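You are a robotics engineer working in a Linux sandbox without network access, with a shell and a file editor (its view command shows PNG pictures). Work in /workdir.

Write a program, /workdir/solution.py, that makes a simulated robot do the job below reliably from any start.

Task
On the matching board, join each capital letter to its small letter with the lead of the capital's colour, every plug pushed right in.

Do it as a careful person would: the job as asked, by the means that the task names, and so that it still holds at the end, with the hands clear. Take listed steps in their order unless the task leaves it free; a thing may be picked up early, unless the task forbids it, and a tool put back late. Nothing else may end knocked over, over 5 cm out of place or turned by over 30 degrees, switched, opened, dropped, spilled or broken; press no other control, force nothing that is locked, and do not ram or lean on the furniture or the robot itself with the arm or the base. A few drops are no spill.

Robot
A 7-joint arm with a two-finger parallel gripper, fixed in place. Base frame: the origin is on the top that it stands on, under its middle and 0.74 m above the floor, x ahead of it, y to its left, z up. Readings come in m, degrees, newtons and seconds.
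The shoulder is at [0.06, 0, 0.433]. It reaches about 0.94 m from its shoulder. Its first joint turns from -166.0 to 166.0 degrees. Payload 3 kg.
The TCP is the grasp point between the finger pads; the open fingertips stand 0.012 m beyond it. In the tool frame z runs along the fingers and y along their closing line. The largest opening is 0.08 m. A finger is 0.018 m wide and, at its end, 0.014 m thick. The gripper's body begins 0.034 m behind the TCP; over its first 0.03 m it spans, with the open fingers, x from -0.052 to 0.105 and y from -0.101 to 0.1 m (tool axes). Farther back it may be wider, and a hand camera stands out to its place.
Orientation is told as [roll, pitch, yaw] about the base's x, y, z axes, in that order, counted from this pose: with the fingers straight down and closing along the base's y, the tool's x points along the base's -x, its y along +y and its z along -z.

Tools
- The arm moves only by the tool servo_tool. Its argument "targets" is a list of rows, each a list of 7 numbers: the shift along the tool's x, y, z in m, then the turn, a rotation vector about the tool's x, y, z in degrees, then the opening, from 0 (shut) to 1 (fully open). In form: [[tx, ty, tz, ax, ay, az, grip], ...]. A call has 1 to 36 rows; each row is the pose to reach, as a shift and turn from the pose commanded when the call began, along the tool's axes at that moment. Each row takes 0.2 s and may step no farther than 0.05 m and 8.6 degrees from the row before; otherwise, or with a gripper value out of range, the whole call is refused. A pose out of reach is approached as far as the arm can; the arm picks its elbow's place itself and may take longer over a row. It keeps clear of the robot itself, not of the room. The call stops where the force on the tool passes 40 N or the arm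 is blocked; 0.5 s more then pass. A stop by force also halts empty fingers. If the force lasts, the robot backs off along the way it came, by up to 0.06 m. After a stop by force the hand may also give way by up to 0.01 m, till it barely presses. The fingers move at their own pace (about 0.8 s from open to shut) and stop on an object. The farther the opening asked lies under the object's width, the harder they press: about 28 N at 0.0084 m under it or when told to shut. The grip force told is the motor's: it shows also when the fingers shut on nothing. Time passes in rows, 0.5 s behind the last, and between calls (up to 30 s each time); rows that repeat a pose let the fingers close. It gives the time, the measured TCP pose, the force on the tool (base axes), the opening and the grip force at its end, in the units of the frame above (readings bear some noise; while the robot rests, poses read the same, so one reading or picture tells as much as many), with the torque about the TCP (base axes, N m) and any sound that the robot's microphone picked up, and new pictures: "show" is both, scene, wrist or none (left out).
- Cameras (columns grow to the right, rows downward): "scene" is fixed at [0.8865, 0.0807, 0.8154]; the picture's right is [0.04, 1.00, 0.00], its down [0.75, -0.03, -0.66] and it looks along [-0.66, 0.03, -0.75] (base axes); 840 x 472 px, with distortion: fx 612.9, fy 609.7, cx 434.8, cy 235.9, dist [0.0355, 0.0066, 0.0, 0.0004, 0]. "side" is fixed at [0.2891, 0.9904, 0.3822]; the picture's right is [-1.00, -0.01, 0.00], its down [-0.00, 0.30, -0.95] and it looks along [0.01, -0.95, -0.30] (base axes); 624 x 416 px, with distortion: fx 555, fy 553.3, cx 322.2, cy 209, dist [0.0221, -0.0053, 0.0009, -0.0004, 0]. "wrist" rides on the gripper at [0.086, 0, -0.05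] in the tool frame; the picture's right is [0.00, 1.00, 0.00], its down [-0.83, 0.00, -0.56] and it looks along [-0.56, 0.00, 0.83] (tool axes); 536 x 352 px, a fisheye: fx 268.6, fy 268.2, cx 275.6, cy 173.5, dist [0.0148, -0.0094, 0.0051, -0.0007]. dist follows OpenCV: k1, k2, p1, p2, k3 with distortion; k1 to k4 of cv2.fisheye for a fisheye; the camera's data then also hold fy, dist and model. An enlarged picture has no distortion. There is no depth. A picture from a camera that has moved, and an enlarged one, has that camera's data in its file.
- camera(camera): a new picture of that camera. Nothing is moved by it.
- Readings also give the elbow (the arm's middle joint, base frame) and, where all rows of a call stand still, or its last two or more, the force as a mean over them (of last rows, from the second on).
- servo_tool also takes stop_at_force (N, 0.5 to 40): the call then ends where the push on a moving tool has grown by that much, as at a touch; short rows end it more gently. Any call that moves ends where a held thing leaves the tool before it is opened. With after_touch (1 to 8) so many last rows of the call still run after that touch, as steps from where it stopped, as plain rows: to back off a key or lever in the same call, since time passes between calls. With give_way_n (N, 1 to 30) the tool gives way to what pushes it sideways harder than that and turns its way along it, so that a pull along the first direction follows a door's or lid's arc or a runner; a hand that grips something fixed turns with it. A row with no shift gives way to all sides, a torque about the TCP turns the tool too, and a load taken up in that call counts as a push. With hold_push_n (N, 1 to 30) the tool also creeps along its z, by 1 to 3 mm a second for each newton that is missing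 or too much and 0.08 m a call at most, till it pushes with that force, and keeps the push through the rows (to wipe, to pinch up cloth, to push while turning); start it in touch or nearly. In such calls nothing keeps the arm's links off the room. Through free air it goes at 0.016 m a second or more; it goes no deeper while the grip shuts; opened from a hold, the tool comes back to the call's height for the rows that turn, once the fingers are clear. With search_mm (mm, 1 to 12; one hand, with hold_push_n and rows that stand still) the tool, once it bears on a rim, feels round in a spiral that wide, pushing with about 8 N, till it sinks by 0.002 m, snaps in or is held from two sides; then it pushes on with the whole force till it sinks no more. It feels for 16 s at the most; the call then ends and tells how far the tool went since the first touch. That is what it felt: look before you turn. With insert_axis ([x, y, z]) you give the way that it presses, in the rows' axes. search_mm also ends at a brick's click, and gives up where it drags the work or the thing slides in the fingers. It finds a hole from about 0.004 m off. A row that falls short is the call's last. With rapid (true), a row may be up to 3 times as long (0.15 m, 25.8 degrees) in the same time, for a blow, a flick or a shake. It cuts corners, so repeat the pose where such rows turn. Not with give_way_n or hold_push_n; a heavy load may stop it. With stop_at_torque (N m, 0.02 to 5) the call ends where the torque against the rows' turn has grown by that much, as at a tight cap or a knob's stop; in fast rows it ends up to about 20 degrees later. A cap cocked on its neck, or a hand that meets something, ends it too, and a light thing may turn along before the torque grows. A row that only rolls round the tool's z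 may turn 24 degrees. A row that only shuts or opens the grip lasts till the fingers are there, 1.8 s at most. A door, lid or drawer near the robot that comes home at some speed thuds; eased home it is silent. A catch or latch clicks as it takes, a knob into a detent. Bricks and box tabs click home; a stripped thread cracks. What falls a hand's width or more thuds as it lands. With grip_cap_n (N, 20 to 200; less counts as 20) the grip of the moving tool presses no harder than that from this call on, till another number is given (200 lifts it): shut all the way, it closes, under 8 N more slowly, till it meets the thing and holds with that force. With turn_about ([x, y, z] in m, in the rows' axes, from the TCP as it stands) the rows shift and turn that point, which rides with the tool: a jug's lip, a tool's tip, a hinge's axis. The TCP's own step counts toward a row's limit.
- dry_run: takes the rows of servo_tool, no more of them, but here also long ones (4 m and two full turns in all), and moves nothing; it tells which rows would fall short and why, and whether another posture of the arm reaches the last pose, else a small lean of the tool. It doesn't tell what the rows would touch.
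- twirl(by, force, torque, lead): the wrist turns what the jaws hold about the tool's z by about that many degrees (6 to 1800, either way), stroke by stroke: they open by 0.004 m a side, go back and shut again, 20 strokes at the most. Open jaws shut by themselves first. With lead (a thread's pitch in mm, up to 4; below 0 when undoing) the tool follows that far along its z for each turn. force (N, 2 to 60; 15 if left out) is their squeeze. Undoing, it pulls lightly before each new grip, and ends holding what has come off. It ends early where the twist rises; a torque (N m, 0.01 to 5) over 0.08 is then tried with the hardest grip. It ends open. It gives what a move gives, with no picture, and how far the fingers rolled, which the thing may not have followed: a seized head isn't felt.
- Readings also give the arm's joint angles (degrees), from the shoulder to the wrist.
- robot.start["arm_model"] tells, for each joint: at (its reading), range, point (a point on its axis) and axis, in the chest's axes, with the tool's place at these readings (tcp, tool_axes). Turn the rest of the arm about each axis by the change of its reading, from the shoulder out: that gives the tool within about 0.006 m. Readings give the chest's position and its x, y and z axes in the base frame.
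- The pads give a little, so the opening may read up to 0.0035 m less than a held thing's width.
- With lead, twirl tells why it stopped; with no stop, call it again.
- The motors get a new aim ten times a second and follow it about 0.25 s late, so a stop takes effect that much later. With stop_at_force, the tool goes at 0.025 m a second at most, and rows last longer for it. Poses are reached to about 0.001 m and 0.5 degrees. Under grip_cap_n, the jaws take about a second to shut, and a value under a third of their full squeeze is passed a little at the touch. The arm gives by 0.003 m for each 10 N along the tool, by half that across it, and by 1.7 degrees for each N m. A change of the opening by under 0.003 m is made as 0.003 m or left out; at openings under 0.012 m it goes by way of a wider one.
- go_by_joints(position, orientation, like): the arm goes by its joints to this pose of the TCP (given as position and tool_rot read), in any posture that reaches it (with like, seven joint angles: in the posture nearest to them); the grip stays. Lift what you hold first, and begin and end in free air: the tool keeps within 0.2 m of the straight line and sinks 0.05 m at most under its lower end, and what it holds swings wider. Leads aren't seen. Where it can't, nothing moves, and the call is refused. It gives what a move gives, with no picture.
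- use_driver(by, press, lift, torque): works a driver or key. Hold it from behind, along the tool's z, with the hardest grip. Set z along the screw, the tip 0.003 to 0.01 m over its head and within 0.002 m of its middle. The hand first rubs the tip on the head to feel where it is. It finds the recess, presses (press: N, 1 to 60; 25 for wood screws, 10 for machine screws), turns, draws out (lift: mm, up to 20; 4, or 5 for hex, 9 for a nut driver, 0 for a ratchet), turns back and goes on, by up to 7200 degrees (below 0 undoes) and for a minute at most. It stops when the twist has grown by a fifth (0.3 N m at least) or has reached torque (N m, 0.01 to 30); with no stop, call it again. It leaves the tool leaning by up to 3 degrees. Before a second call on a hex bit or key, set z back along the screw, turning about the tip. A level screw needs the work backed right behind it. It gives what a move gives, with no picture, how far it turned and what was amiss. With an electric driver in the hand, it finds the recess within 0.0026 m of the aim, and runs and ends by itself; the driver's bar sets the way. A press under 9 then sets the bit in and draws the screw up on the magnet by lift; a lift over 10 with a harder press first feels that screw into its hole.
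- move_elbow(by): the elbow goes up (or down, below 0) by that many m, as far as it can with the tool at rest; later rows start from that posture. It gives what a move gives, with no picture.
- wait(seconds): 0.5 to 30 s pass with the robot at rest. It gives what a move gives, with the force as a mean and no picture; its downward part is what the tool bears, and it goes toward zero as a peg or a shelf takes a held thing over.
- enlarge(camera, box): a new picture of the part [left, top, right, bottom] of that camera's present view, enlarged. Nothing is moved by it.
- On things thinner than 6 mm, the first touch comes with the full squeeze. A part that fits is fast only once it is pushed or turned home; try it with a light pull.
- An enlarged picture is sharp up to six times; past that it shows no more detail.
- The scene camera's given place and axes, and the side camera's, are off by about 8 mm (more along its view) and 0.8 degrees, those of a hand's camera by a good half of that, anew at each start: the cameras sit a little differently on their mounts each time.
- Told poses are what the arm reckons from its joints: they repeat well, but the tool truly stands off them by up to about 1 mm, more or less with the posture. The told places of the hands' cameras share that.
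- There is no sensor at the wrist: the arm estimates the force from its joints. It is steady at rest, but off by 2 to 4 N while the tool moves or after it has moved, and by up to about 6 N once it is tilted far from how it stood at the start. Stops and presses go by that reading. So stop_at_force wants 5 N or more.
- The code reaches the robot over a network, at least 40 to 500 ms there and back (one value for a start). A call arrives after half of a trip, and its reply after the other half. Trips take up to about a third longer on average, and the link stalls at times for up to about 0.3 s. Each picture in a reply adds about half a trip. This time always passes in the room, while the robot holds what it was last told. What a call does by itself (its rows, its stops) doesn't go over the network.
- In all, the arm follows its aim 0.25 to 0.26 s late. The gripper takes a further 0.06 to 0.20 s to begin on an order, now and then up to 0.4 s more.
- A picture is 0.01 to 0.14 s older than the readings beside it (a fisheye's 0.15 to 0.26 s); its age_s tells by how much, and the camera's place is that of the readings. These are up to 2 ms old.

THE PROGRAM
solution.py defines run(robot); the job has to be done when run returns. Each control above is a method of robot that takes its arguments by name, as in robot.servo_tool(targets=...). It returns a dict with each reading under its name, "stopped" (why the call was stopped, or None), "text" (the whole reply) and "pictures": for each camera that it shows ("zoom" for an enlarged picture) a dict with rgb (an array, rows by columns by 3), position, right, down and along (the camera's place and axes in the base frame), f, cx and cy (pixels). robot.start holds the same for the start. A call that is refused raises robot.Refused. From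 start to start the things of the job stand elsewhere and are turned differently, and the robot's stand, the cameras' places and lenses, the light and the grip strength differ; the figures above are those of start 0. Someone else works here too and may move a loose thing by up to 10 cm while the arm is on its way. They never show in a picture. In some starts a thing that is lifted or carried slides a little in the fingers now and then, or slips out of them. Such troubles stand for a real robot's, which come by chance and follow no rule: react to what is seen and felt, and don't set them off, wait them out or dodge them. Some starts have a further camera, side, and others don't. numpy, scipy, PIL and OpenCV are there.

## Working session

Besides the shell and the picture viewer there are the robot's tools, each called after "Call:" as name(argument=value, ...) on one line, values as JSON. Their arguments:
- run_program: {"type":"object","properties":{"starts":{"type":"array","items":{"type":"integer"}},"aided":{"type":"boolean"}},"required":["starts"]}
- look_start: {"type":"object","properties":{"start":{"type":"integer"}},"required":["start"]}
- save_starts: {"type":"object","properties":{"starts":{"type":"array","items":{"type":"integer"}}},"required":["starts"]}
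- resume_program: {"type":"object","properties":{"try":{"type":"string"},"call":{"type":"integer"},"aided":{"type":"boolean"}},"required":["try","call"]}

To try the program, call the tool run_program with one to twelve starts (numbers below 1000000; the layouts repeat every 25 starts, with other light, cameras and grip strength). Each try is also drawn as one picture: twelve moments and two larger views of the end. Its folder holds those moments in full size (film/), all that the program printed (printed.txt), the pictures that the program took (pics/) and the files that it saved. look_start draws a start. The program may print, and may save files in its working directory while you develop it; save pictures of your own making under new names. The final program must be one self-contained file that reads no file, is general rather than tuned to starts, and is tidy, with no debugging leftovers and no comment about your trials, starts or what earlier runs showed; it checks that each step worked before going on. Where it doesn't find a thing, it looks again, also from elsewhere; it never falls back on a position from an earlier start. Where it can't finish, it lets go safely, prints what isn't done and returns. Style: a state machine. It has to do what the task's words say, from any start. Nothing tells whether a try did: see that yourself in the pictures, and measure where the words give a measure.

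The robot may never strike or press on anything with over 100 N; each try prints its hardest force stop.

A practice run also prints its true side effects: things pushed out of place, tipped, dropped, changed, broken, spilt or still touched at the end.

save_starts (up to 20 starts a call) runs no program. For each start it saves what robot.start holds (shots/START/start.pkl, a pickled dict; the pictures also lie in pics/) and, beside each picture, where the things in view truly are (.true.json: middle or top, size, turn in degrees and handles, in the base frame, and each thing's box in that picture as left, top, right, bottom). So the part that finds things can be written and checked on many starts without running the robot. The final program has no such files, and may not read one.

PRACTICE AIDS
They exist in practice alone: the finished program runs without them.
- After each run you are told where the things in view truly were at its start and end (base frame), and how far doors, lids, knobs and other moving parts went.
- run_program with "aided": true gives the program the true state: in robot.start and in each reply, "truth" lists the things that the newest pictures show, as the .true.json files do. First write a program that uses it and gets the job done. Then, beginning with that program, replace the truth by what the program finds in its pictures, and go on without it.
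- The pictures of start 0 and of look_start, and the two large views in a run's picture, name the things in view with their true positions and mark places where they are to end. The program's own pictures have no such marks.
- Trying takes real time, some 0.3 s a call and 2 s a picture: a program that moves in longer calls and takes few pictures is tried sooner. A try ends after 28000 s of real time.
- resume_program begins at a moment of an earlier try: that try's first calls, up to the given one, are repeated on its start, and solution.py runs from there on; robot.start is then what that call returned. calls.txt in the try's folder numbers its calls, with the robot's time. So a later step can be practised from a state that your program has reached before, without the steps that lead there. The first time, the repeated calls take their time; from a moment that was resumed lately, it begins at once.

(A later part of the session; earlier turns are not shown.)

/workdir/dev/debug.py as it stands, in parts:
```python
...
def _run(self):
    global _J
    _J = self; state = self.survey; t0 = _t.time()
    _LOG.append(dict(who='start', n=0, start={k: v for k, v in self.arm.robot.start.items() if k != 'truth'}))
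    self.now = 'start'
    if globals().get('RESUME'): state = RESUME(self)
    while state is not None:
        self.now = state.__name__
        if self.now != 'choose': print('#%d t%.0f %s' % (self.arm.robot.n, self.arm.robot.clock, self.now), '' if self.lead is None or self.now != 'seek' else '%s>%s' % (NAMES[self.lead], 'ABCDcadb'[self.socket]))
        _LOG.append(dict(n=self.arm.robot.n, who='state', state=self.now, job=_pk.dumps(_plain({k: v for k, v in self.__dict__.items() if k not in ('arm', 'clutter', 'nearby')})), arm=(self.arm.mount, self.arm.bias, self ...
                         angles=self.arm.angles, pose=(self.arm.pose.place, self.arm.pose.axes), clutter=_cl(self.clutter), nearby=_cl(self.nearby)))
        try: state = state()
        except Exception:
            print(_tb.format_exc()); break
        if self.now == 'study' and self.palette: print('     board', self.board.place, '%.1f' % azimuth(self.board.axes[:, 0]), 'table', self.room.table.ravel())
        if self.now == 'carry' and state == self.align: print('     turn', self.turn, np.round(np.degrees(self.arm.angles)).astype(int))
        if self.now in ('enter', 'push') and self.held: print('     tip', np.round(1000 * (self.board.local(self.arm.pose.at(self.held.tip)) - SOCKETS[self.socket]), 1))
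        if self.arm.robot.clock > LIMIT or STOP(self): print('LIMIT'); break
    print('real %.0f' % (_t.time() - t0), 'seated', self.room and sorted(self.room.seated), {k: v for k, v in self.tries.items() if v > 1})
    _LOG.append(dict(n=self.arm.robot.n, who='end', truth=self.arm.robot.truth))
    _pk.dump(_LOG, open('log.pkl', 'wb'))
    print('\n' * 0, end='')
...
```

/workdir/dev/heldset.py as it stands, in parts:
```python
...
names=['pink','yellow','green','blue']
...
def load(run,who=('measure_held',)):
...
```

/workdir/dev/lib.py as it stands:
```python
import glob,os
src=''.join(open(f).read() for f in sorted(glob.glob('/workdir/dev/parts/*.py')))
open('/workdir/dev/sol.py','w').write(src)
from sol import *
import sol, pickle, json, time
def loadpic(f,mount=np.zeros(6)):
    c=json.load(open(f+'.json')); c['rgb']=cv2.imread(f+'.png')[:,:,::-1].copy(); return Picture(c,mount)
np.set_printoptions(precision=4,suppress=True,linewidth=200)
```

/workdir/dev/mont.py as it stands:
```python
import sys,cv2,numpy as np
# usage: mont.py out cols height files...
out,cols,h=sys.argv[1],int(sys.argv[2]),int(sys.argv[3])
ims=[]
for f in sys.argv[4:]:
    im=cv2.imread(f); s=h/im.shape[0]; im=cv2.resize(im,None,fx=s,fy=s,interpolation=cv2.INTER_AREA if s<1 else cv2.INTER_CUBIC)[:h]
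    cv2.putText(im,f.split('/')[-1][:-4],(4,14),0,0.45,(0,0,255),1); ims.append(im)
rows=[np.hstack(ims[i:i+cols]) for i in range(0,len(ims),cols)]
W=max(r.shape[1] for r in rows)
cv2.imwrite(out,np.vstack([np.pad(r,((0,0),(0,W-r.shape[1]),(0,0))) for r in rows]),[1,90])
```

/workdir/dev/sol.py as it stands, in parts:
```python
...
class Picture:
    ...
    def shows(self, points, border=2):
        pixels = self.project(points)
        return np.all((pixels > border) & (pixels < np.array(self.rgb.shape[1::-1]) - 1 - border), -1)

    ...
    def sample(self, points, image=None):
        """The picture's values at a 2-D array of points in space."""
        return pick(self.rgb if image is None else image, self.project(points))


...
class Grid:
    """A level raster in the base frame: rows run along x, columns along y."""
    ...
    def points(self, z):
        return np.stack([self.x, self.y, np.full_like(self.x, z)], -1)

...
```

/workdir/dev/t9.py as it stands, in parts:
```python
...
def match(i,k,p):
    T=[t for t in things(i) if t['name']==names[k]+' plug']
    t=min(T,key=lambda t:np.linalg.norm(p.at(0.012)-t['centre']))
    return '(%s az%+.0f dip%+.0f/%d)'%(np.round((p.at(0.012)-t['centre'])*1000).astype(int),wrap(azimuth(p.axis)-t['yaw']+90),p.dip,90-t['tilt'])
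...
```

Call:
run_program(starts=[0,1,6,9], aided=true)

```text
start 0: the program ran to its end; ended at 172 s after 87 calls; force stops 0; side effects: none; picture: runs/021_start0/film.png
truly, at the start (base frame, m): pink lead middle [0.193, -0.039, 0.004]; pink plug middle [0.275, -0.122, 0.006], turned 33.0 degrees; pink plug middle [0.24, -0.144, 0.007], turned 30.0 degrees; yellow lead middle [0.33, -0.099, 0.004]; yellow plug middle [0.372, -0.208, 0.006], turned 9.0 degrees; yellow plug middle [0.331, -0.214, 0.007], turned 7.0 degrees; green lead middle [0.514, -0.084, 0.004]; green plug middle [0.496, -0.199, 0.006], turned -21.0 degrees; green plug middle [0.457, -0.184, 0.007], turned -23.0 degrees; blue lead middle [0.51, 0.348, 0.004]; blue plug middle [0.404, 0.396, 0.006], turned -126.0 degrees; blue plug middle [0.428, 0.429, 0.007], turned -128.0 degrees; matching board middle [0.332, 0.162, 0.02], turned 98.0 degrees
truly, at the end (base frame, m): pink lead middle [0.193, -0.039, 0.004]; pink plug middle [0.275, -0.122, 0.006], turned 33.0 degrees; pink plug middle [0.24, -0.144, 0.007], turned 30.0 degrees; yellow lead middle [0.33, -0.099, 0.004]; yellow plug middle [0.372, -0.208, 0.006], turned 9.0 degrees; yellow plug middle [0.331, -0.214, 0.007], turned 7.0 degrees; green lead middle [0.514, -0.084, 0.004]; green plug middle [0.496, -0.199, 0.006], turned -21.0 degrees; green plug middle [0.457, -0.184, 0.007], turned -23.0 degrees; blue lead middle [0.192, 0.338, 0.006]; blue plug middle [0.161, 0.433, 0.007], turned 29.0 degrees; blue plug middle [0.179, 0.433, 0.006], turned -129.0 degrees; matching board middle [0.332, 0.162, 0.02], turned 98.0 degrees
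#0 t0 survey 
#2 t3 study 
     board [0.3335 0.1612 0.0406] 98.3 table [-0.2   -0.47   0.575  0.65 ]
#12 t20 seek blue>D
     near (b [0.43  0.428 0.005] az141 dip3) (b [0.405 0.394 0.005] az143 dip5) +0
#22 t37 grasp 
     grasp cost 0.4 yaw -39 lean 50 open 0.023 -> (b [0.43  0.427 0.007] az144 dip-1) [ 20  52  18 104  42  53  36]
     held True a45.6 grip[-6.9  0.3  5.6] tilt 94.3 true 95 gap 0.0106
#37 t61 carry 
     turn 0 [  40   24   -2  135   24   63 -170]
#43 t82 align 
     held True a40.4 grip[-6.7  0.3  5.7] tilt 5.2 true 6 gap 0.0106
#45 t82 relay 
     #51 STOP 7: dF as much as was aske [0.1832, 0.4273, 0.0243] F [-1.1, 0.1, -0.2]
#51 t106 let_go 
#52 t108 back_off 
#53 t111 seek blue>D
     near (b [0.16  0.432 0.007] az119 dip-5) (b [0.178 0.431 0.006] az139 dip-1) +0
#62 t124 grasp 
     grasp cost 7.7 yaw -70 lean 0 open 0.014 CORD -> (b [0.204 0.35  0.002] az110 dip0) [ 86  32  -6 147  63   3  89]
#75 t150 relay 
#75 t150 let_go 
#76 t152 back_off 
#77 t156 seek blue>D
     #78 SHORT can: row 5 (row 5: joint 1 at its end (1[163.6, 15.1, -88.2, 158.0, 36.8, 26.1, 112.1] [0.2043, 0.3509, 0.2148] F [-1.5, 0.2, -0.2]
     #79 JUMP [0.2207, 0.3879, 0.3503] F [-1.5, -1.3, -0.3]
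     near (b [0.162 0.431 0.007] az122 dip-1) (b [0.18  0.431 0.006] az142 dip-1) +0
LIMIT
real 230 seated [] {('seek', 3): 3}

start 1: the program ran to its end; ended at 727 s after 396 calls; force stops 0; side effects: none; picture: runs/021_start1/film.png
truly, at the start (base frame, m): pink lead middle [0.218, -0.094, 0.004]; pink plug middle [0.296, -0.181, 0.006], turned 31.0 degrees; pink plug middle [0.26, -0.202, 0.007], turned 28.0 degrees; yellow lead middle [0.361, -0.153, 0.004]; yellow plug middle [0.366, -0.269, 0.006], turned -9.0 degrees; yellow plug middle [0.325, -0.262, 0.007], turned -12.0 degrees; green lead middle [0.469, -0.13, 0.004]; green plug middle [0.478, -0.246, 0.006], turned -7.0 degrees; green plug middle [0.437, -0.241, 0.007], turned -9.0 degrees; blue lead middle [0.526, 0.396, 0.003]; blue plug middle [0.423, 0.343, 0.006], turned -73.0 degrees; blue plug middle [0.412, 0.382, 0.006], turned -75.0 degrees; matching board middle [0.288, 0.193, 0.02], turned 89.0 degrees
truly, at the end (base frame, m): pink lead middle [0.247, 0.088, 0.08]; pink plug middle [0.263, 0.095, 0.052], turned 136.0 degrees; pink plug middle [0.313, 0.16, 0.052], turned 100.0 degrees; yellow lead middle [0.292, 0.211, 0.066]; yellow plug middle [0.315, 0.292, 0.052], turned -78.0 degrees; yellow plug middle [0.265, 0.161, 0.052], turned 125.0 degrees; green lead middle [0.286, 0.183, 0.119]; green plug middle [0.266, 0.227, 0.052], turned 138.0 degrees; green plug middle [0.311, 0.094, 0.052], turned 18.0 degrees; blue lead middle [0.229, 0.252, 0.072]; blue plug middle [0.267, 0.293, 0.052], turned 133.0 degrees; blue plug middle [0.314, 0.226, 0.052], turned 29.0 degrees; matching board middle [0.287, 0.193, 0.02], turned 89.0 degrees

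#266 t494 carry 
     turn 0 [  73   28  -52  148   37   63 -194]
#271 t512 align 
     held True a49.6 grip[-7.4 -0.2  5.8] tilt 0.2 true 1 gap 0.0105
#276 t518 enter 
     held True a48.4 grip[-7.3 -0.1  5.8] tilt 1.4 true 1 gap 0.0105
     tip [-0.2 -0.6 -3.1]
#279 t522 push 
     #280 STOP 10: dF as much as was ask heard snap [0.321, 0.0935, 0.063] F [-1.4, -1.4, 0.2]
     tip [ -0.1  -0.5 -14.2]
#280 t525 release 
     stands -0.41 [0.312, 0.094, 0.052]
#283 t529 leave 
#285 t534 seek pink>a
     near (p [ 0.284 -0.11   0.005] az-65 dip1) +0
#295 t551 grasp 
     grasp cost 1.0 yaw -257 lean 50 open 0.027 -> (p [ 0.283 -0.11   0.005] az-66 dip3) [   2   30   -5  158 -111   50   11]
     held True a49.8 grip[-7.1 -0.1  5.9] tilt 90.1 true 90 gap 0.0111
#312 t580 carry 
     turn 0 [  43   19  -18  146   26   57 -178]
#316 t592 align 
     held True a49.8 grip[-7.1 -0.2  5.9] tilt 0.2 true 0 gap 0.0111
#321 t598 enter 
     held True a49.8 grip[-7.  -0.2  5.9] tilt 0.4 true 1 gap 0.0111
     tip [-0.4  0.3 -3.8]
#326 t605 push 
     #327 STOP 11: dF as much as was ask heard snap [0.3217, 0.1598, 0.0634] F [0.0, -0.2, -0.4]
     tip [ -0.3   0.  -14.3]
#327 t608 release 
     stands -1.29 [0.313, 0.16, 0.052]
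#330 t612 leave 
#332 t617 seek blue>d
     near (b [0.087 0.472 0.006] az121 dip6) +0
#342 t634 grasp 
     grasp cost 0.5 yaw -59 lean 50 open 0.023 -> (b [0.087 0.471 0.005] az122 dip5) [ 61  36  16 136 132  38   0]
     held True a49.8 grip[-7.  -0.1  6.2] tilt 90.7 true 90 gap 0.0111
#357 t661 carry 
     turn 0 [  67   25  -33  139   39   63 -178]
#362 t678 align 
     held True a49.2 grip[-7.  -0.1  6.3] tilt 1.1 true 1 gap 0.0111
#367 t683 enter 
     held True a49.2 grip[-7.  -0.1  6.3] tilt 0.2 true 1 gap 0.0111
     #372 STOP 9: dF as much as was aske [0.323, 0.2268, 0.0766] F [-0.1, 1.5, -1.0]
     tip [-0.4 -0.7 -4.1]
#373 t692 push 
     #374 STOP 8: dF as much as was aske [0.3232, 0.2256, 0.0681] F [0.9, 0.9, 6.7]
     tip [-0.7 -0.3 -9.3]
#374 t694 release 
     stands 4.49 [0.314, 0.226, 0.057]
#377 t699 press 
     #382 STOP 9: dF as much as was aske [0.3151, 0.2265, 0.0877] F [-0.9, -2.1, 9.6]
#382 t706 release 
     stands 4.08 [0.314, 0.226, 0.057]
#385 t709 press 
     #390 STOP 10: dF as much as was ask heard snap [0.314, 0.2256, 0.0834] F [-0.1, 0.1, 1.0]
#390 t717 release 
     stands 0.04 [0.314, 0.226, 0.052]
#393 t720 leave 
#395 t725 inspect 
#395 t725 finish 
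real 1108 seated [0, 1, 2, 3, 4, 5, 6, 7] {('press', 6): 2}

start 6: the program ran to its end; ended at 602 s after 324 calls; force stops 0; side effects: none; picture: runs/021_start6/film.png
truly, at the start (base frame, m): pink lead middle [0.126, -0.359, 0.004]; pink plug middle [0.213, -0.436, 0.006], turned 37.0 degrees; pink plug middle [0.18, -0.461, 0.007], turned 34.0 degrees; yellow lead middle [0.435, -0.378, 0.008]; yellow plug middle [0.462, -0.492, 0.006], turned 5.0 degrees; yellow plug middle [0.419, -0.492, 0.006], turned -1.0 degrees; green lead middle [0.431, -0.474, 0.004]; green plug middle [0.403, -0.587, 0.006], turned -24.0 degrees; green plug middle [0.367, -0.571, 0.006], turned -24.0 degrees; blue lead middle [0.326, 0.011, 0.004]; blue plug middle [0.21, 0.001, 0.006], turned -97.0 degrees; blue plug middle [0.215, 0.042, 0.007], turned -99.0 degrees; matching board middle [0.296, -0.204, 0.02], turned 92.0 degrees
truly, at the end (base frame, m): pink lead middle [0.186, -0.328, 0.037]; pink plug middle [0.029, -0.297, 0.006], turned 87.0 degrees; pink plug middle [0.277, -0.304, 0.052], turned 138.0 degrees; yellow lead middle [0.282, -0.138, 0.098]; yellow plug middle [0.32, -0.105, 0.052], turned 72.0 degrees; yellow plug middle [0.276, -0.238, 0.052], turned -40.0 degrees; green lead middle [0.283, -0.051, 0.05]; green plug middle [0.274, -0.172, 0.052], turned 177.0 degrees; green plug middle [0.386, 0.046, 0.007], turned 82.0 degrees; blue lead middle [0.261, -0.037, 0.032]; blue plug middle [0.346, 0.11, 0.006], turned -30.0 degrees; blue plug middle [0.272, -0.106, 0.052], turned 124.0 degrees; matching board middle [0.296, -0.204, 0.02], turned 92.0 degrees
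142 -102   61   -8]
     held True a51.7 grip[-6.3 -0.   7.8] tilt 88.1 true 90 gap 0.0109
#182 t328 carry 
     #185 heard thud [0.0824, -0.515, 0.4799] F [1.9, 1.1, -0.2]
     turn -10 [  83  -32 -126  142  -49   68 -173]
#188 t350 align 
     held True a49.4 grip[-6.  -0.1  7.6] tilt 2.6 true 3 gap 0.0109
#193 t355 enter 
     held True a48.8 grip[-6.  -0.3  7.6] tilt 1.1 true 1 gap 0.0109
     #198 STOP 11: dF as much as was ask [0.2843, -0.2396, 0.0758] F [1.0, -0.3, 4.6]
     tip [-0.6 -0.3 -4.1]
#199 t364 push 
     #200 STOP 10: dF as much as was ask heard snap [0.2843, -0.2395, 0.0648] F [0.2, 0.5, 3.2]
     tip [ -0.7  -0.2 -14. ]
#200 t366 release 
     stands -0.49 [0.275, -0.238, 0.052]
#203 t370 leave 
#205 t375 seek yellow>b
     near (y [ 0.142 -0.401  0.006] az-74 dip6) +2
#215 t394 grasp 
     grasp cost 2.2 yaw -230 lean 50 open 0.032 -> (y [ 0.142 -0.401  0.008] az-74 dip9) [  50  -40 -146  146  144   36  -23]
     held True a48.7 grip[-7.3 -0.1  5.3] tilt 91.3 true 90 gap 0.0109
#231 t423 carry 
     turn 5 [ 75  79 -72 143  59  86 116]
#234 t434 align 
     held True a50.4 grip[-7.5 -0.1  5.4] tilt 1.5 true 1 gap 0.0109
#239 t439 enter 
     held True a48.1 grip[-7.4 -0.   5.5] tilt 2.2 true 1 gap 0.0109
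     #244 STOP 9: dF as much as was aske [0.3281, -0.1038, 0.075] F [-0.3, 0.1, 3.9]
     tip [ 0.2 -0.9 -4. ]
#245 t447 push 
     #246 STOP 11: dF as much as was ask heard snap [0.3286, -0.1035, 0.0621] F [-1.8, -0.6, 4.0]
     tip [ -0.1  -0.7 -14.3]
#246 t450 release 
     stands -0.49 [0.32, -0.105, 0.052]
#249 t454 leave 
#251 t458 seek green>c
     near (g [ 0.18  -0.257  0.006] az-78 dip1) +1
#260 t476 grasp 
     grasp cost 7.7 yaw -203 lean 20 open 0.058 -> (g [ 0.179 -0.257  0.005] az-79 dip1) [  95  -28 -164  150  148   13  -16]
     held True a26.2 grip[-9.  -0.1  6.7] tilt 83.8 true 88 gap 0.0105
#278 t507 carry 
#278 t507 relay 
     #285 STOP 10: dF as much as was ask [0.4157, 0.0415, 0.015] F [1.0, -1.8, 1.3]
#285 t531 let_go 
#286 t532 back_off 
#287 t536 seek green>c
     near (g [0.391 0.04  0.007] az-11 dip3) +1
#297 t551 grasp 
     grasp cost 1.8 yaw -203 lean 50 open 0.027 -> (g [0.392 0.04  0.005] az-12 dip3) [ 142  -43 -139  163 -149   77  -18]
     held True a50.7 grip[-5.7 -0.1  7. ] tilt 89.3 true 89 gap 0.0109
#312 t579 carry 
#312 t579 relay 
#312 t579 let_go 
#313 t580 back_off 
#314 t584 seek green>c
     near (g [0.386 0.046 0.006] az-8 dip2) +1
LIMIT
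real 1114 seated [0, 1, 2, 3, 7] {('seek', 4): 3}

start 9: the program ran to its end; ended at 855 s after 395 calls; force stops 0; side effects: none; picture: runs/021_start9/film.png
truly, at the start (base frame, m): pink lead middle [0.219, -0.515, 0.004]; pink plug middle [0.255, -0.626, 0.006], turned 6.0 degrees; pink plug middle [0.213, -0.63, 0.007], turned 3.0 degrees; yellow lead middle [0.299, -0.532, 0.004]; yellow plug middle [0.353, -0.635, 0.006], turned 16.0 degrees; yellow plug middle [0.313, -0.646, 0.007], turned 13.0 degrees; green lead middle [0.444, -0.543, 0.004]; green plug middle [0.471, -0.656, 0.006], turned 2.0 degrees; green plug middle [0.43, -0.657, 0.007], turned 0.0 degrees; blue lead middle [0.355, 0.091, 0.004]; blue plug middle [0.265, 0.018, 0.006], turned -62.0 degrees; blue plug middle [0.246, 0.055, 0.007], turned -65.0 degrees; matching board middle [0.284, -0.25, 0.02], turned 80.0 degrees
truly, at the end (base frame, m): pink lead middle [0.219, -0.287, 0.092]; pink plug middle [0.245, -0.344, 0.052], turned 120.0 degrees; pink plug middle [0.303, -0.287, 0.052], turned 81.0 degrees; yellow lead middle [0.247, -0.212, 0.117]; yellow plug middle [0.327, -0.157, 0.052], turned -177.0 degrees; yellow plug middle [0.256, -0.279, 0.052], turned 102.0 degrees; green lead middle [0.217, -0.283, 0.075]; green plug middle [0.268, -0.214, 0.052], turned 128.0 degrees; green plug middle [0.292, -0.352, 0.052], turned 81.0 degrees; blue lead middle [0.315, -0.14, 0.099]; blue plug middle [0.279, -0.149, 0.052], turned 119.0 degrees; blue plug middle [0.315, -0.222, 0.052], turned 83.0 degrees; matching board middle [0.284, -0.25, 0.02], turned 80.0 degrees
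 -0.157, 0.052]
#255 t553 leave 
#257 t559 seek green>c
     near (g [ 0.034 -0.325  0.005] az-147 dip1) +1
#267 t578 grasp 
     grasp cost 0.0 yaw 33 lean 50 open 0.023 -> (g [ 0.033 -0.325  0.006] az-147 dip1) [ -93   31   15  155 -114   59    2]
     held True a50.1 grip[-7.9  0.1  6.3] tilt 89.9 true 90 gap 0.0108
#282 t610 carry 
     turn -5 [ -54   30    6  124  -26   64 -194]
#287 t626 align 
     held True a50.1 grip[-7.9  0.1  6.3] tilt 0.1 true 1 gap 0.0108
#292 t632 enter 
     held True a48.9 grip[-8.   0.1  6.4] tilt 1.0 true 1 gap 0.0108
     tip [-0.2 -1.1 -2.9]
#296 t640 push 
     #297 STOP 11: dF as much as was ask heard snap [0.3006, -0.3547, 0.0617] F [1.6, -1.6, 2.4]
     tip [ -0.4  -0.7 -14. ]
#297 t643 release 
     stands -0.41 [0.292, -0.352, 0.052]
#300 t648 leave 
#302 t654 seek pink>a
     near (p [-0.001 -0.418  0.004] az-157 dip1) +0
#312 t675 grasp 
     grasp cost 0.0 yaw 23 lean 50 open 0.023 -> (p [-0.002 -0.418  0.002] az-157 dip1) [ -90   34    5  140 -104   51   -7]
     held True a50.2 grip[-7.6  0.2  6.5] tilt 89.9 true 90 gap 0.0108
#326 t703 carry 
     turn -5 [ -57   26   14  132  -26   63 -186]
#330 t718 align 
     held True a49.6 grip[-7.6  0.   6.5] tilt 0.6 true 1 gap 0.0108
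#335 t724 enter 
     held True a48.5 grip[-7.5 -0.   6.5] tilt 1.1 true 1 gap 0.0108
     #340 STOP 11: dF as much as was ask [0.3122, -0.2896, 0.0741] F [1.3, -1.0, 2.1]
     tip [-0.2 -0.7 -4.2]
#341 t735 push 
     #342 STOP 10: dF as much as was ask heard snap [0.3126, -0.2897, 0.0617] F [-0.3, -1.9, 1.8]
     tip [ -0.2  -0.6 -14.5]
#342 t738 release 
     stands -0.95 [0.304, -0.287, 0.052]
#345 t743 leave 
#347 t749 seek blue>d
     near (b [0.353 0.009 0.005] az41 dip0) +0
#357 t769 grasp 
     grasp cost 0.6 yaw -139 lean 50 open 0.023 -> (b [0.354 0.009 0.005] az41 dip1) [-43  33  20 158 125  45 -18]
     held True a48.0 grip[-7.6  0.   6.5] tilt 92.3 true 92 gap 0.0103
#373 t802 carry 
     turn 0 [ -24   23   -9  138  -14   59 -193]
#378 t823 align 
     held True a47.5 grip[-7.8  0.1  6.5] tilt 1.0 true 0 gap 0.0105
#383 t829 enter 
     held True a48.0 grip[-7.7  0.   6.5] tilt 0.6 true 1 gap 0.0105
     tip [ 0.   0.2 -3.7]
#388 t839 push 
     #389 STOP 10: dF as much as was ask heard snap [0.3242, -0.2239, 0.0618] F [0.1, -2.9, 3.5]
     tip [  0.    0.2 -14.4]
#389 t842 release 
     stands -0.74 [0.315, -0.222, 0.052]
#392 t846 leave 
#394 t852 inspect 
#394 t852 finish 
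real 1206 seated [0, 1, 2, 3, 4, 5, 6, 7] {}
```

View /workdir/runs/021_start1/film.png

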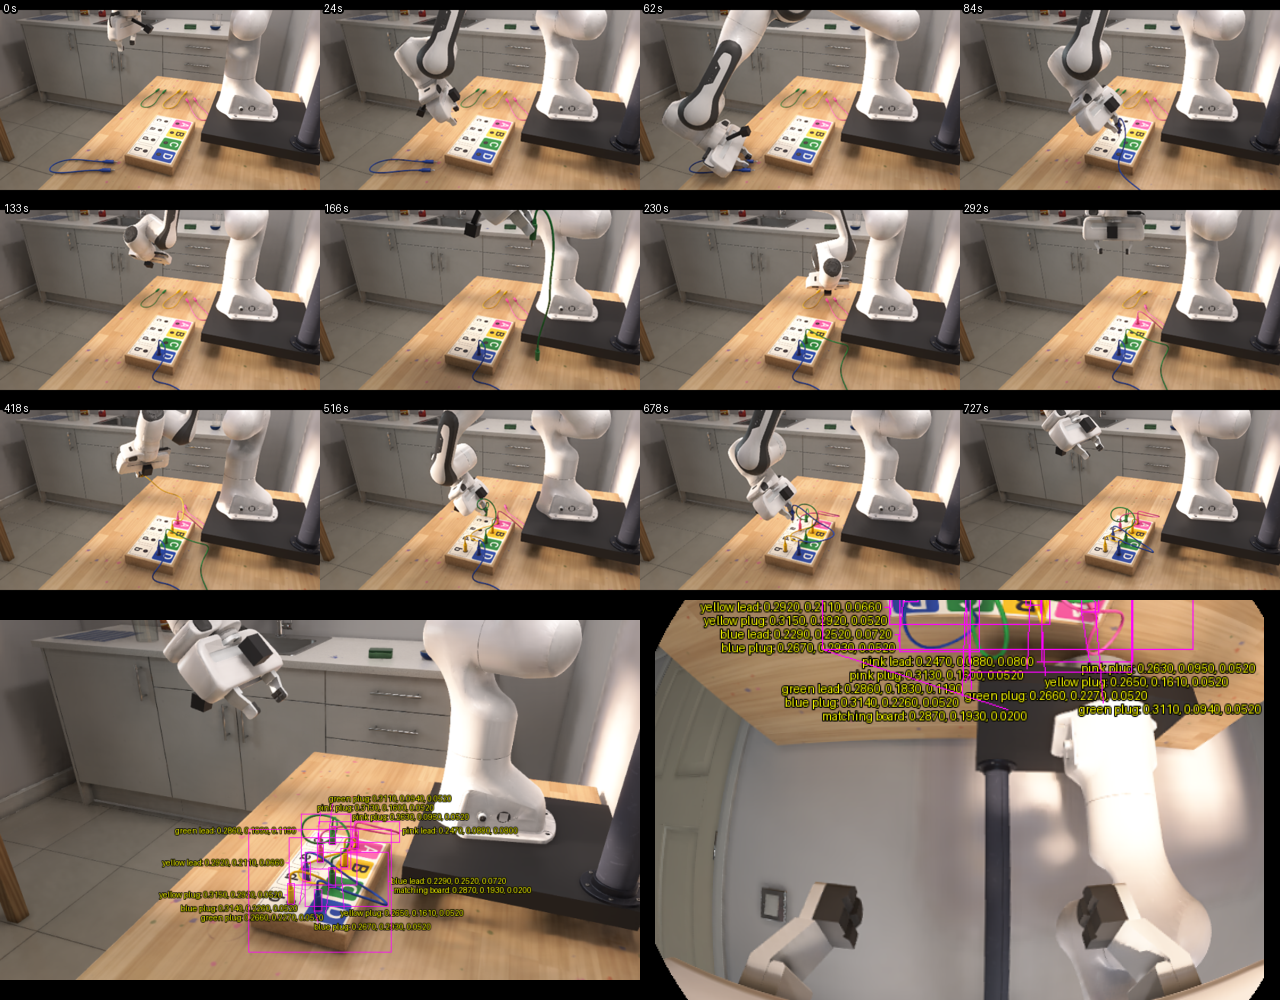

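```bash
cd /workdir && cat > dev/brief.sh <<'EOF'
#!/bin/sh
# one line a plug
for r in "$@"; do echo "== $r"; python3 - $r <<'PY'
import re,sys
out=[]
for l in open('/workdir/runs/%s/printed.txt'%sys.argv[1]):
    l=l.rstrip(); s=l.strip()
    m=re.match(r'#(\d+) t(\d+) (\w+) ?(.*)',l)
    if m:
        st=m.group(3)
        if st=='seek': out.append('\n#%s t%s %s:'%(m.group(1),m.group(2),m.group(4)))
        elif st not in('grasp','carry','align','enter','push','release','leave','survey','study'): out.append('[#%s %s]'%(m.group(1),st.upper()))
    elif s.startswith('near'): out.append('n%d'%s.count('('))
    elif s.startswith('grasp cost'):
        w=s.split(); out.append('g%s/l%s%s%s'%(w[2],w[6],'/CORD'*('CORD' in s),'/NONE'*('None' in s)))
    elif s.startswith('held'):
        w=s.split(); m=re.search(r'tilt (\S+) true (\S+)',s); out.append(w[2]+('' if w[1]=='True' else '(unseen)'))
    elif s.startswith('turn'): out.append('T'+s.split()[1])
    elif s.startswith('stands'): out.append('st'+s.split()[1])
    elif s.startswith('tip'): pass
    elif s.startswith('#'):
        h=re.search(r'heard ([a-z, ]+)',s)
        if h: out.append('<%s>'%h.group(1).strip())
        if 'SHORT' in s: out.append('SHORT'+s.split()[0])
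        if 'JUMP' in s: out.append('JUMP')
        if 'STOP' in s and 'dF' not in s: out.append('!!'+s[:70])
    else: out.append('{'+s[:110]+'}')
print(' '.join(out))
PY
done
EOF
chmod +x dev/brief.sh; dev/brief.sh 021_start1 021_start6 021_start9
```

```text
== 021_start1
{board [0.2894 0.1926 0.0401] 89.0 table [-0.2   -0.455  0.56   0.65 ]} 
#13 t22 blue>D: n2 g0.2/l50 a47.6 T0 a47.6 a47.6 <snap> st-0.18 
#61 t109 green>C: n2 g0.0/l50 a48.3 T0 a48.9 a46.0 <snap> st-3.64 
#106 t197 pink>A: n2 g1.3/l50 a48.2 T0 a48.8 a48.8 <snap> st-21.07 
#153 t286 yellow>B: n2 g0.0/l50 a45.0 T0 a45.0 a43.9 <snap> stNone 
#195 t369 yellow>b: n1 g0.7/l50 a48.0 T0 a49.2 a49.2 <snap> st-0.74 
#240 t448 green>c: n1 g0.8/l50 a49.6 T0 a49.6 a48.4 <snap> st-0.41 
#285 t534 pink>a: n1 g1.0/l50 a49.8 T0 a49.8 a49.8 <snap> st-1.29 
#332 t617 blue>d: n1 g0.5/l50 a49.8 T0 a49.2 a49.2 st4.49 [#377 PRESS] st4.08 [#385 PRESS] <snap> st0.04 [#395 INSPECT] [#395 FINISH] {real 1108 seated [0, 1, 2, 3, 4, 5, 6, 7] {('press', 6): 2}}
== 021_start6
{board [ 0.2993 -0.2047  0.0397] 91.7 table [-0.2   -0.655  0.52   0.445]} 
#12 t21 blue>D: n2 g1.1/l50 a47.5 T0 a45.2 a46.4 <snap> st-0.4 
#59 t103 green>C: n2 g0.6/l50 a50.2 T0 a50.2 a50.2 <snap> st-0.51 
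#106 t189 pink>A: n2 g1.4/l50 a49.0 T0 a50.1 a49.5 <snap> st-0.55 
#154 t282 yellow>B: n1 g1.3/l50 a51.7 <thud> T-10 a49.4 a48.8 <snap> st-0.49 
#205 t375 yellow>b: n1 g2.2/l50 a48.7 T5 a50.4 a48.1 <snap> st-0.49 
#251 t458 green>c: n1 g7.7/l20 a26.2 [#278 RELAY] [#285 LET_GO] [#286 BACK_OFF] 
#287 t536 green>c: n1 g1.8/l50 a50.7 [#312 RELAY] [#312 LET_GO] [#313 BACK_OFF] 
#314 t584 green>c: n1 {LIMIT} {real 1114 seated [0, 1, 2, 3, 7] {('seek', 4): 3}}
== 021_start9
{board [ 0.2852 -0.251   0.039 ] 80.0 table [-0.2   -0.66   0.55   0.385]} 
#14 t28 blue>D: n2 g0.0/l50 a47.3 T0 a45.0 a46.1 <snap> st-0.54 
#62 t132 green>C: n2 g0.8/l50 a49.7 T0 a49.2 a48.6 [#102 WITHDRAW] a49.2 <snap> st-4.11 
#115 t248 pink>A: n2 g1.9/l50 a49.5 T0 a49.5 a49.5 <snap> st-4.15 
#160 t349 yellow>B: n2 g2.1/l50 a49.2 T0 a49.7 a49.7 [#197 WITHDRAW] a49.7 <snap> st-0.53 
#210 t459 yellow>b: n1 g0.1/l50 a50.3 T0 a49.1 a48.0 <snap> st-0.55 
#257 t559 green>c: n1 g0.0/l50 a50.1 T-5 a50.1 a48.9 <snap> st-0.41 
#302 t654 pink>a: n1 g0.0/l50 a50.2 T-5 a49.6 a48.5 <snap> st-0.95 
#347 t749 blue>d: n1 g0.6/l50 a48.0 T0 a47.5 a48.0 <snap> st-0.74 [#394 INSPECT] [#394 FINISH] {real 1206 seated [0, 1, 2, 3, 4, 5, 6, 7] {}}
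```

```bash
cd /workdir/dev && cat > t24.py <<'EOF'
from heldset import *
import sys
L=pickle.load(open('/workdir/runs/%s/log.pkl'%sys.argv[1],'rb'))
a,b=int(sys.argv[2]),int(sys.argv[3])
for e in L:
    if 'angles' in e and a<=e['n']<=b: print(e['n'],e['who'],e['state'],np.round(np.degrees(e['angles'])).astype(int), e.get('reading') or e['pose'][0])
EOF
python3 t24.py 021_start6 100 260 | awk '{k=$4$5$6$7; if(k!=p)print; p=k}'; python3 t24.py 021_start0 40 90| awk '{k=$4$5$6$7; if(k!=p)print; p=k}'
cat > t25.py <<'EOF'
from heldset import *
import sys,subprocess
fs=[]
for run in sys.argv[2:]:
    fs+=[e['file'] for e in load(run,(sys.argv[1],))]
subprocess.run(['python3','mont.py','../v/a.jpg','6','300']+fs)
EOF
python3 t25.py height_of 021_start1 021_start9
```

```text
100 state push [ -26   30   -3  147  -27   42 -186] [ 0.2836 -0.1728  0.0728]
101 state release [ -26   32   -3  146  -27   41 -186] [ 0.2838 -0.1727  0.063 ]
104 height_of release [ -27   25   -3  150  -28   43 -187] [0.2729, -0.1713, 0.0911]
106 state choose [ -26   16    2  145  -20   57 -191] [ 0.3314 -0.1698  0.1595]
109 look_over seek [-68 -15  39 130   0  95 -17] [0.3688, -0.1742, 0.4308]
113 look_closely seek [-64  36 -19 105   7  75 -11] [0.1349, -0.5108, 0.1901]
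115 look_closely seek [-56  31 -15 113  10  72  -2] [0.2296, -0.4552, 0.1894]
120 confirm grasp [-72  36 -13 137 120  52  13] [0.1737, -0.4505, 0.0741]
122 confirm grasp [-73  38 -14 132 116  52  17] [0.1562, -0.4809, 0.0739]
131 measure_held grasp [-72  42 -12 134 123  54  11] [0.1742, -0.4513, 0.0403]
138 state align [ -22   24  -20  138  -25   53 -202] [ 0.2875 -0.3036  0.1482]
143 align align [ -24   33  -18  136  -24   45 -200] [0.2854, -0.3027, 0.0904]
148 state push [ -25   36  -17  135  -24   44 -201] [ 0.2864 -0.3043  0.0751]
149 state release [ -28   37  -14  133  -26   44 -199] [ 0.2871 -0.3043  0.064 ]
152 height_of release [ -29   32  -15  137  -28   46 -200] [0.2775, -0.3033, 0.09]
154 state choose [ -27   25  -11  132  -23   59 -202] [ 0.3363 -0.3032  0.1592]
158 look_over seek [-51 -13  24 130  -3  95 -13] [0.3685, -0.1739, 0.4306]
162 look_closely seek [-41  22  31 131 -14  65   7] [0.4535, -0.0682, 0.1905]
164 look_closely seek [-30  33  32 115 -14  72  15] [0.5346, 0.0056, 0.1898]
169 confirm grasp [ -14   36   21  142 -102   61   -8] [0.4601, -0.0373, 0.0739]
171 confirm grasp [ -13   38   21  136 -100   61  -12] [0.4933, -0.0257, 0.0741]
182 measure_held grasp [ -12   42   19  138 -105   62   -5] [0.4603, -0.0385, 0.0402]
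188 state align [  83  -32 -126  142  -49   68 -173] [ 0.2853 -0.2391  0.1489]
193 align align [  91  -43 -135  137  -56   69 -168] [0.284, -0.239, 0.0912]
199 state push [  92  -46 -137  135  -58   69 -168] [ 0.2855 -0.2403  0.0748]
200 state release [  93  -48 -138  134  -59   69 -166] [ 0.2857 -0.2404  0.0648]
203 height_of release [  89  -44 -134  138  -57   70 -168] [0.2754, -0.2376, 0.0904]
205 state choose [  90  -39 -126  132  -46   78 -173] [ 0.3351 -0.2474  0.1582]
209 look_over seek [  66   57 -109  128   26  105  -51] [0.3687, -0.1739, 0.4307]
213 look_closely seek [  58  -30 -142  122  -21   70   10] [0.0912, -0.4384, 0.1893]
215 look_closely seek [  63  -31 -136  126  -18   68   20] [0.1952, -0.4029, 0.1903]
220 confirm grasp [  53  -39 -149  146  143   37  -20] [0.1385, -0.3906, 0.074]
222 confirm grasp [  48  -41 -147  142  137   33  -18] [0.1113, -0.4143, 0.0741]
231 measure_held grasp [  48  -49 -148  142  143   35  -29] [0.1385, -0.3909, 0.04]
234 state align [ 75  79 -72 143  59  86 116] [ 0.3306 -0.1036  0.1469]
239 align align [ 72  81 -63 141  66  80 117] [0.3276, -0.1033, 0.0881]
245 state push [ 71  83 -61 138  66  81 117] [ 0.3298 -0.1042  0.072 ]
246 state release [ 70  83 -60 137  67  80 118] [ 0.3296 -0.1043  0.0617]
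249 height_of release [ 72  81 -63 141  65  81 117] [0.3203, -0.1038, 0.0909]
251 state choose [ 72  81 -74 134  56  90 119] [ 0.3805 -0.0977  0.1572]
254 look_over seek [  83   30 -116  130   11   96  -30] [0.369, -0.1746, 0.4307]
258 look_closely seek [  54  -10 -128  152  -15   57    4] [0.1408, -0.2794, 0.1899]
260 look_closely seek [  65  -20 -124  145  -14   59   18] [0.25, -0.2684, 0.1904]
43 state align [  40   24   -2  135   24   63 -170] [0.3057 0.2577 0.1472]
51 state let_go [ 46  45  20 130 112  25   1] [0.1836 0.4265 0.0245]
53 state seek [ 43  35  24 137 107  24  10] [0.1827 0.4264 0.0844]
56 look_over seek [ 25  -9  -6 127   4  96   7] [0.4013, 0.1353, 0.4302]
60 look_closely seek [ 58  35  15 105 -10  76   3] [0.2286, 0.4859, 0.1882]
62 look_closely seek [ 60  25  20 123  -6  67   9] [0.1331, 0.4322, 0.1899]
66 confirm grasp [ 86  32  -6 147  63   3  89] [0.204, 0.351, 0.0717]
75 state relay [ 78  38   2 142  70  -1  80] [0.2042 0.3502 0.0379]
77 state seek [ 93  26 -14 150  57   7  95] [0.2039 0.35   0.0979]
81 look_over seek [ 40  -9 -20 127   2  96  10] [0.4032, 0.1387, 0.4299]
85 look_closely seek [ 67  34   5 106  -5  75  -1] [0.2293, 0.4852, 0.1898]
87 look_closely seek [ 72  24   7 124  -1  67   5] [0.1348, 0.4311, 0.1896]
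```

View /workdir/v/a.jpg

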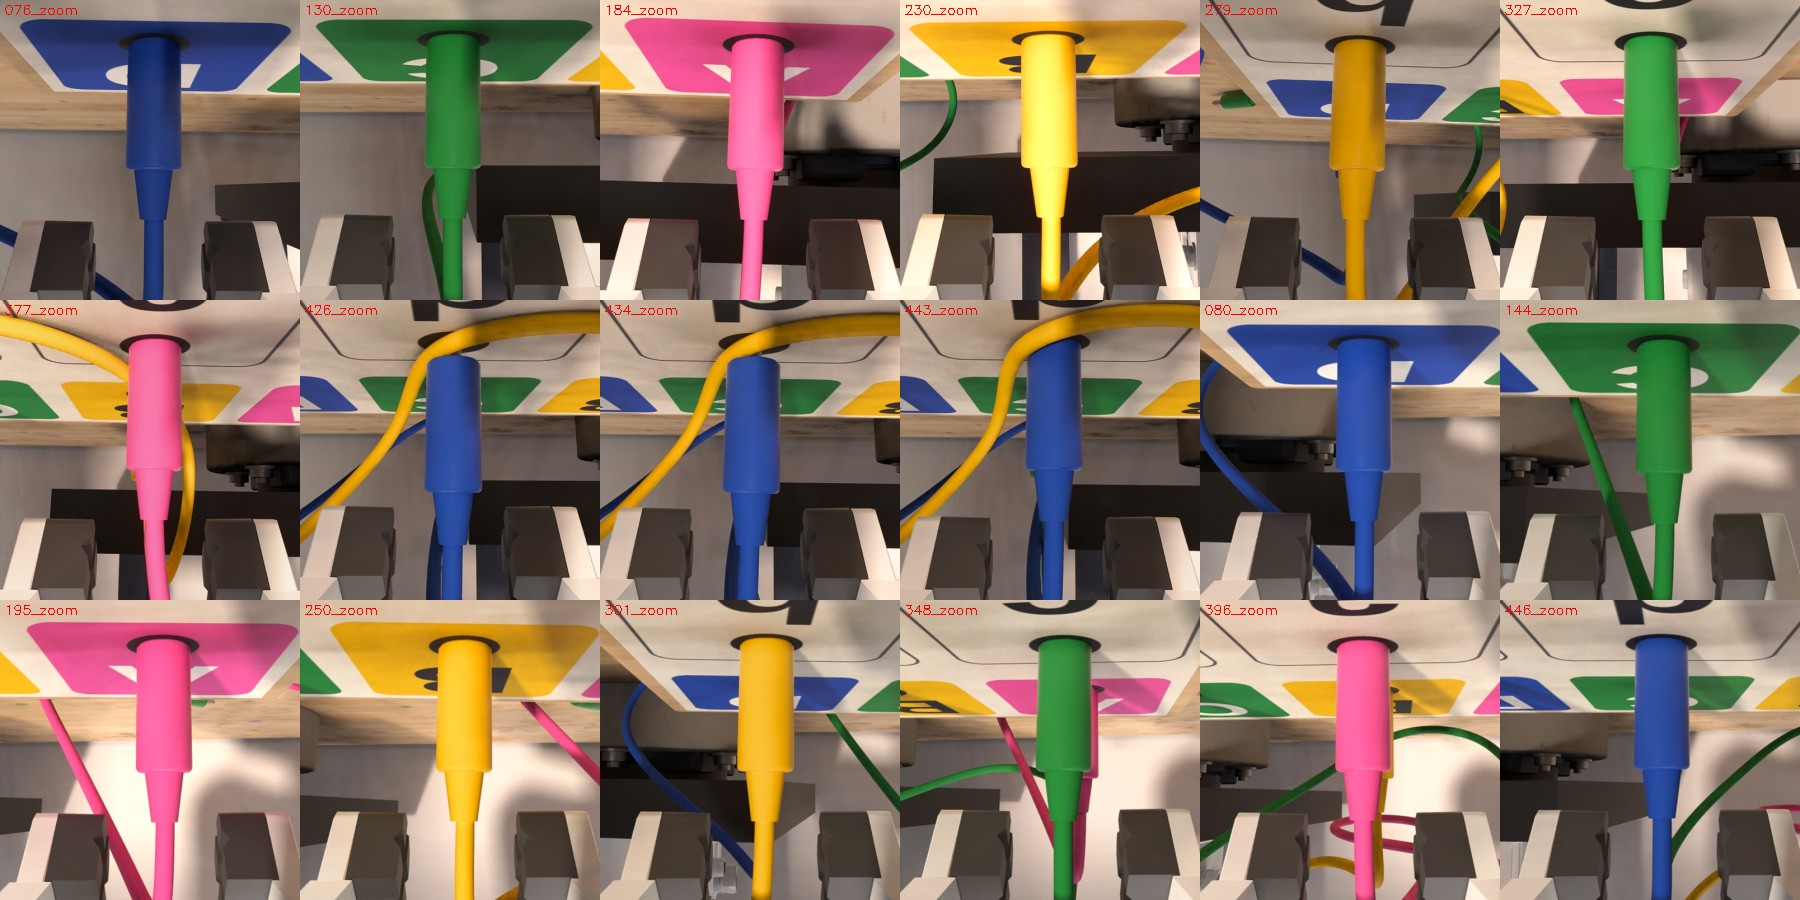

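```bash
cd /workdir/dev && cat > t26.py <<'EOF'
from heldset import *
import sys,subprocess
# overview mosaics (both halves rectified to the table) at each look_over
run=sys.argv[1]; E=load(run,('look_over',)); ims=[]
g=Grid((-0.12,-0.75),(0.66,0.72),0.0022); P=g.points(0.005); last=None
for e in E:
    pic=e['picture']; im=pic.sample(P); ok=pic.shows(P)
    if last is None or e['n']>last+1: ims.append(np.zeros_like(im)); tag='%d %s>%s'%(e['n'],names[e['lead']],'ABCDcadb'[e['socket']])
    ims[-1][ok]=im[ok]; last=e['n']
    cv2.putText(ims[-1],tag,(4,14),0,0.5,(255,0,0),1)
sel=[int(a) for a in sys.argv[2:]] or range(len(ims))
ims=[ims[k] for k in sel if k<len(ims)]
while len(ims)%3: ims.append(ims[0]*0)
cv2.imwrite('../v/a.jpg',np.vstack([np.hstack(ims[k:k+3]) for k in range(0,len(ims),3)])[:,:,::-1].astype(np.uint8),[1,88])
EOF
python3 t26.py 021_start6
```

```text
(no output)
```

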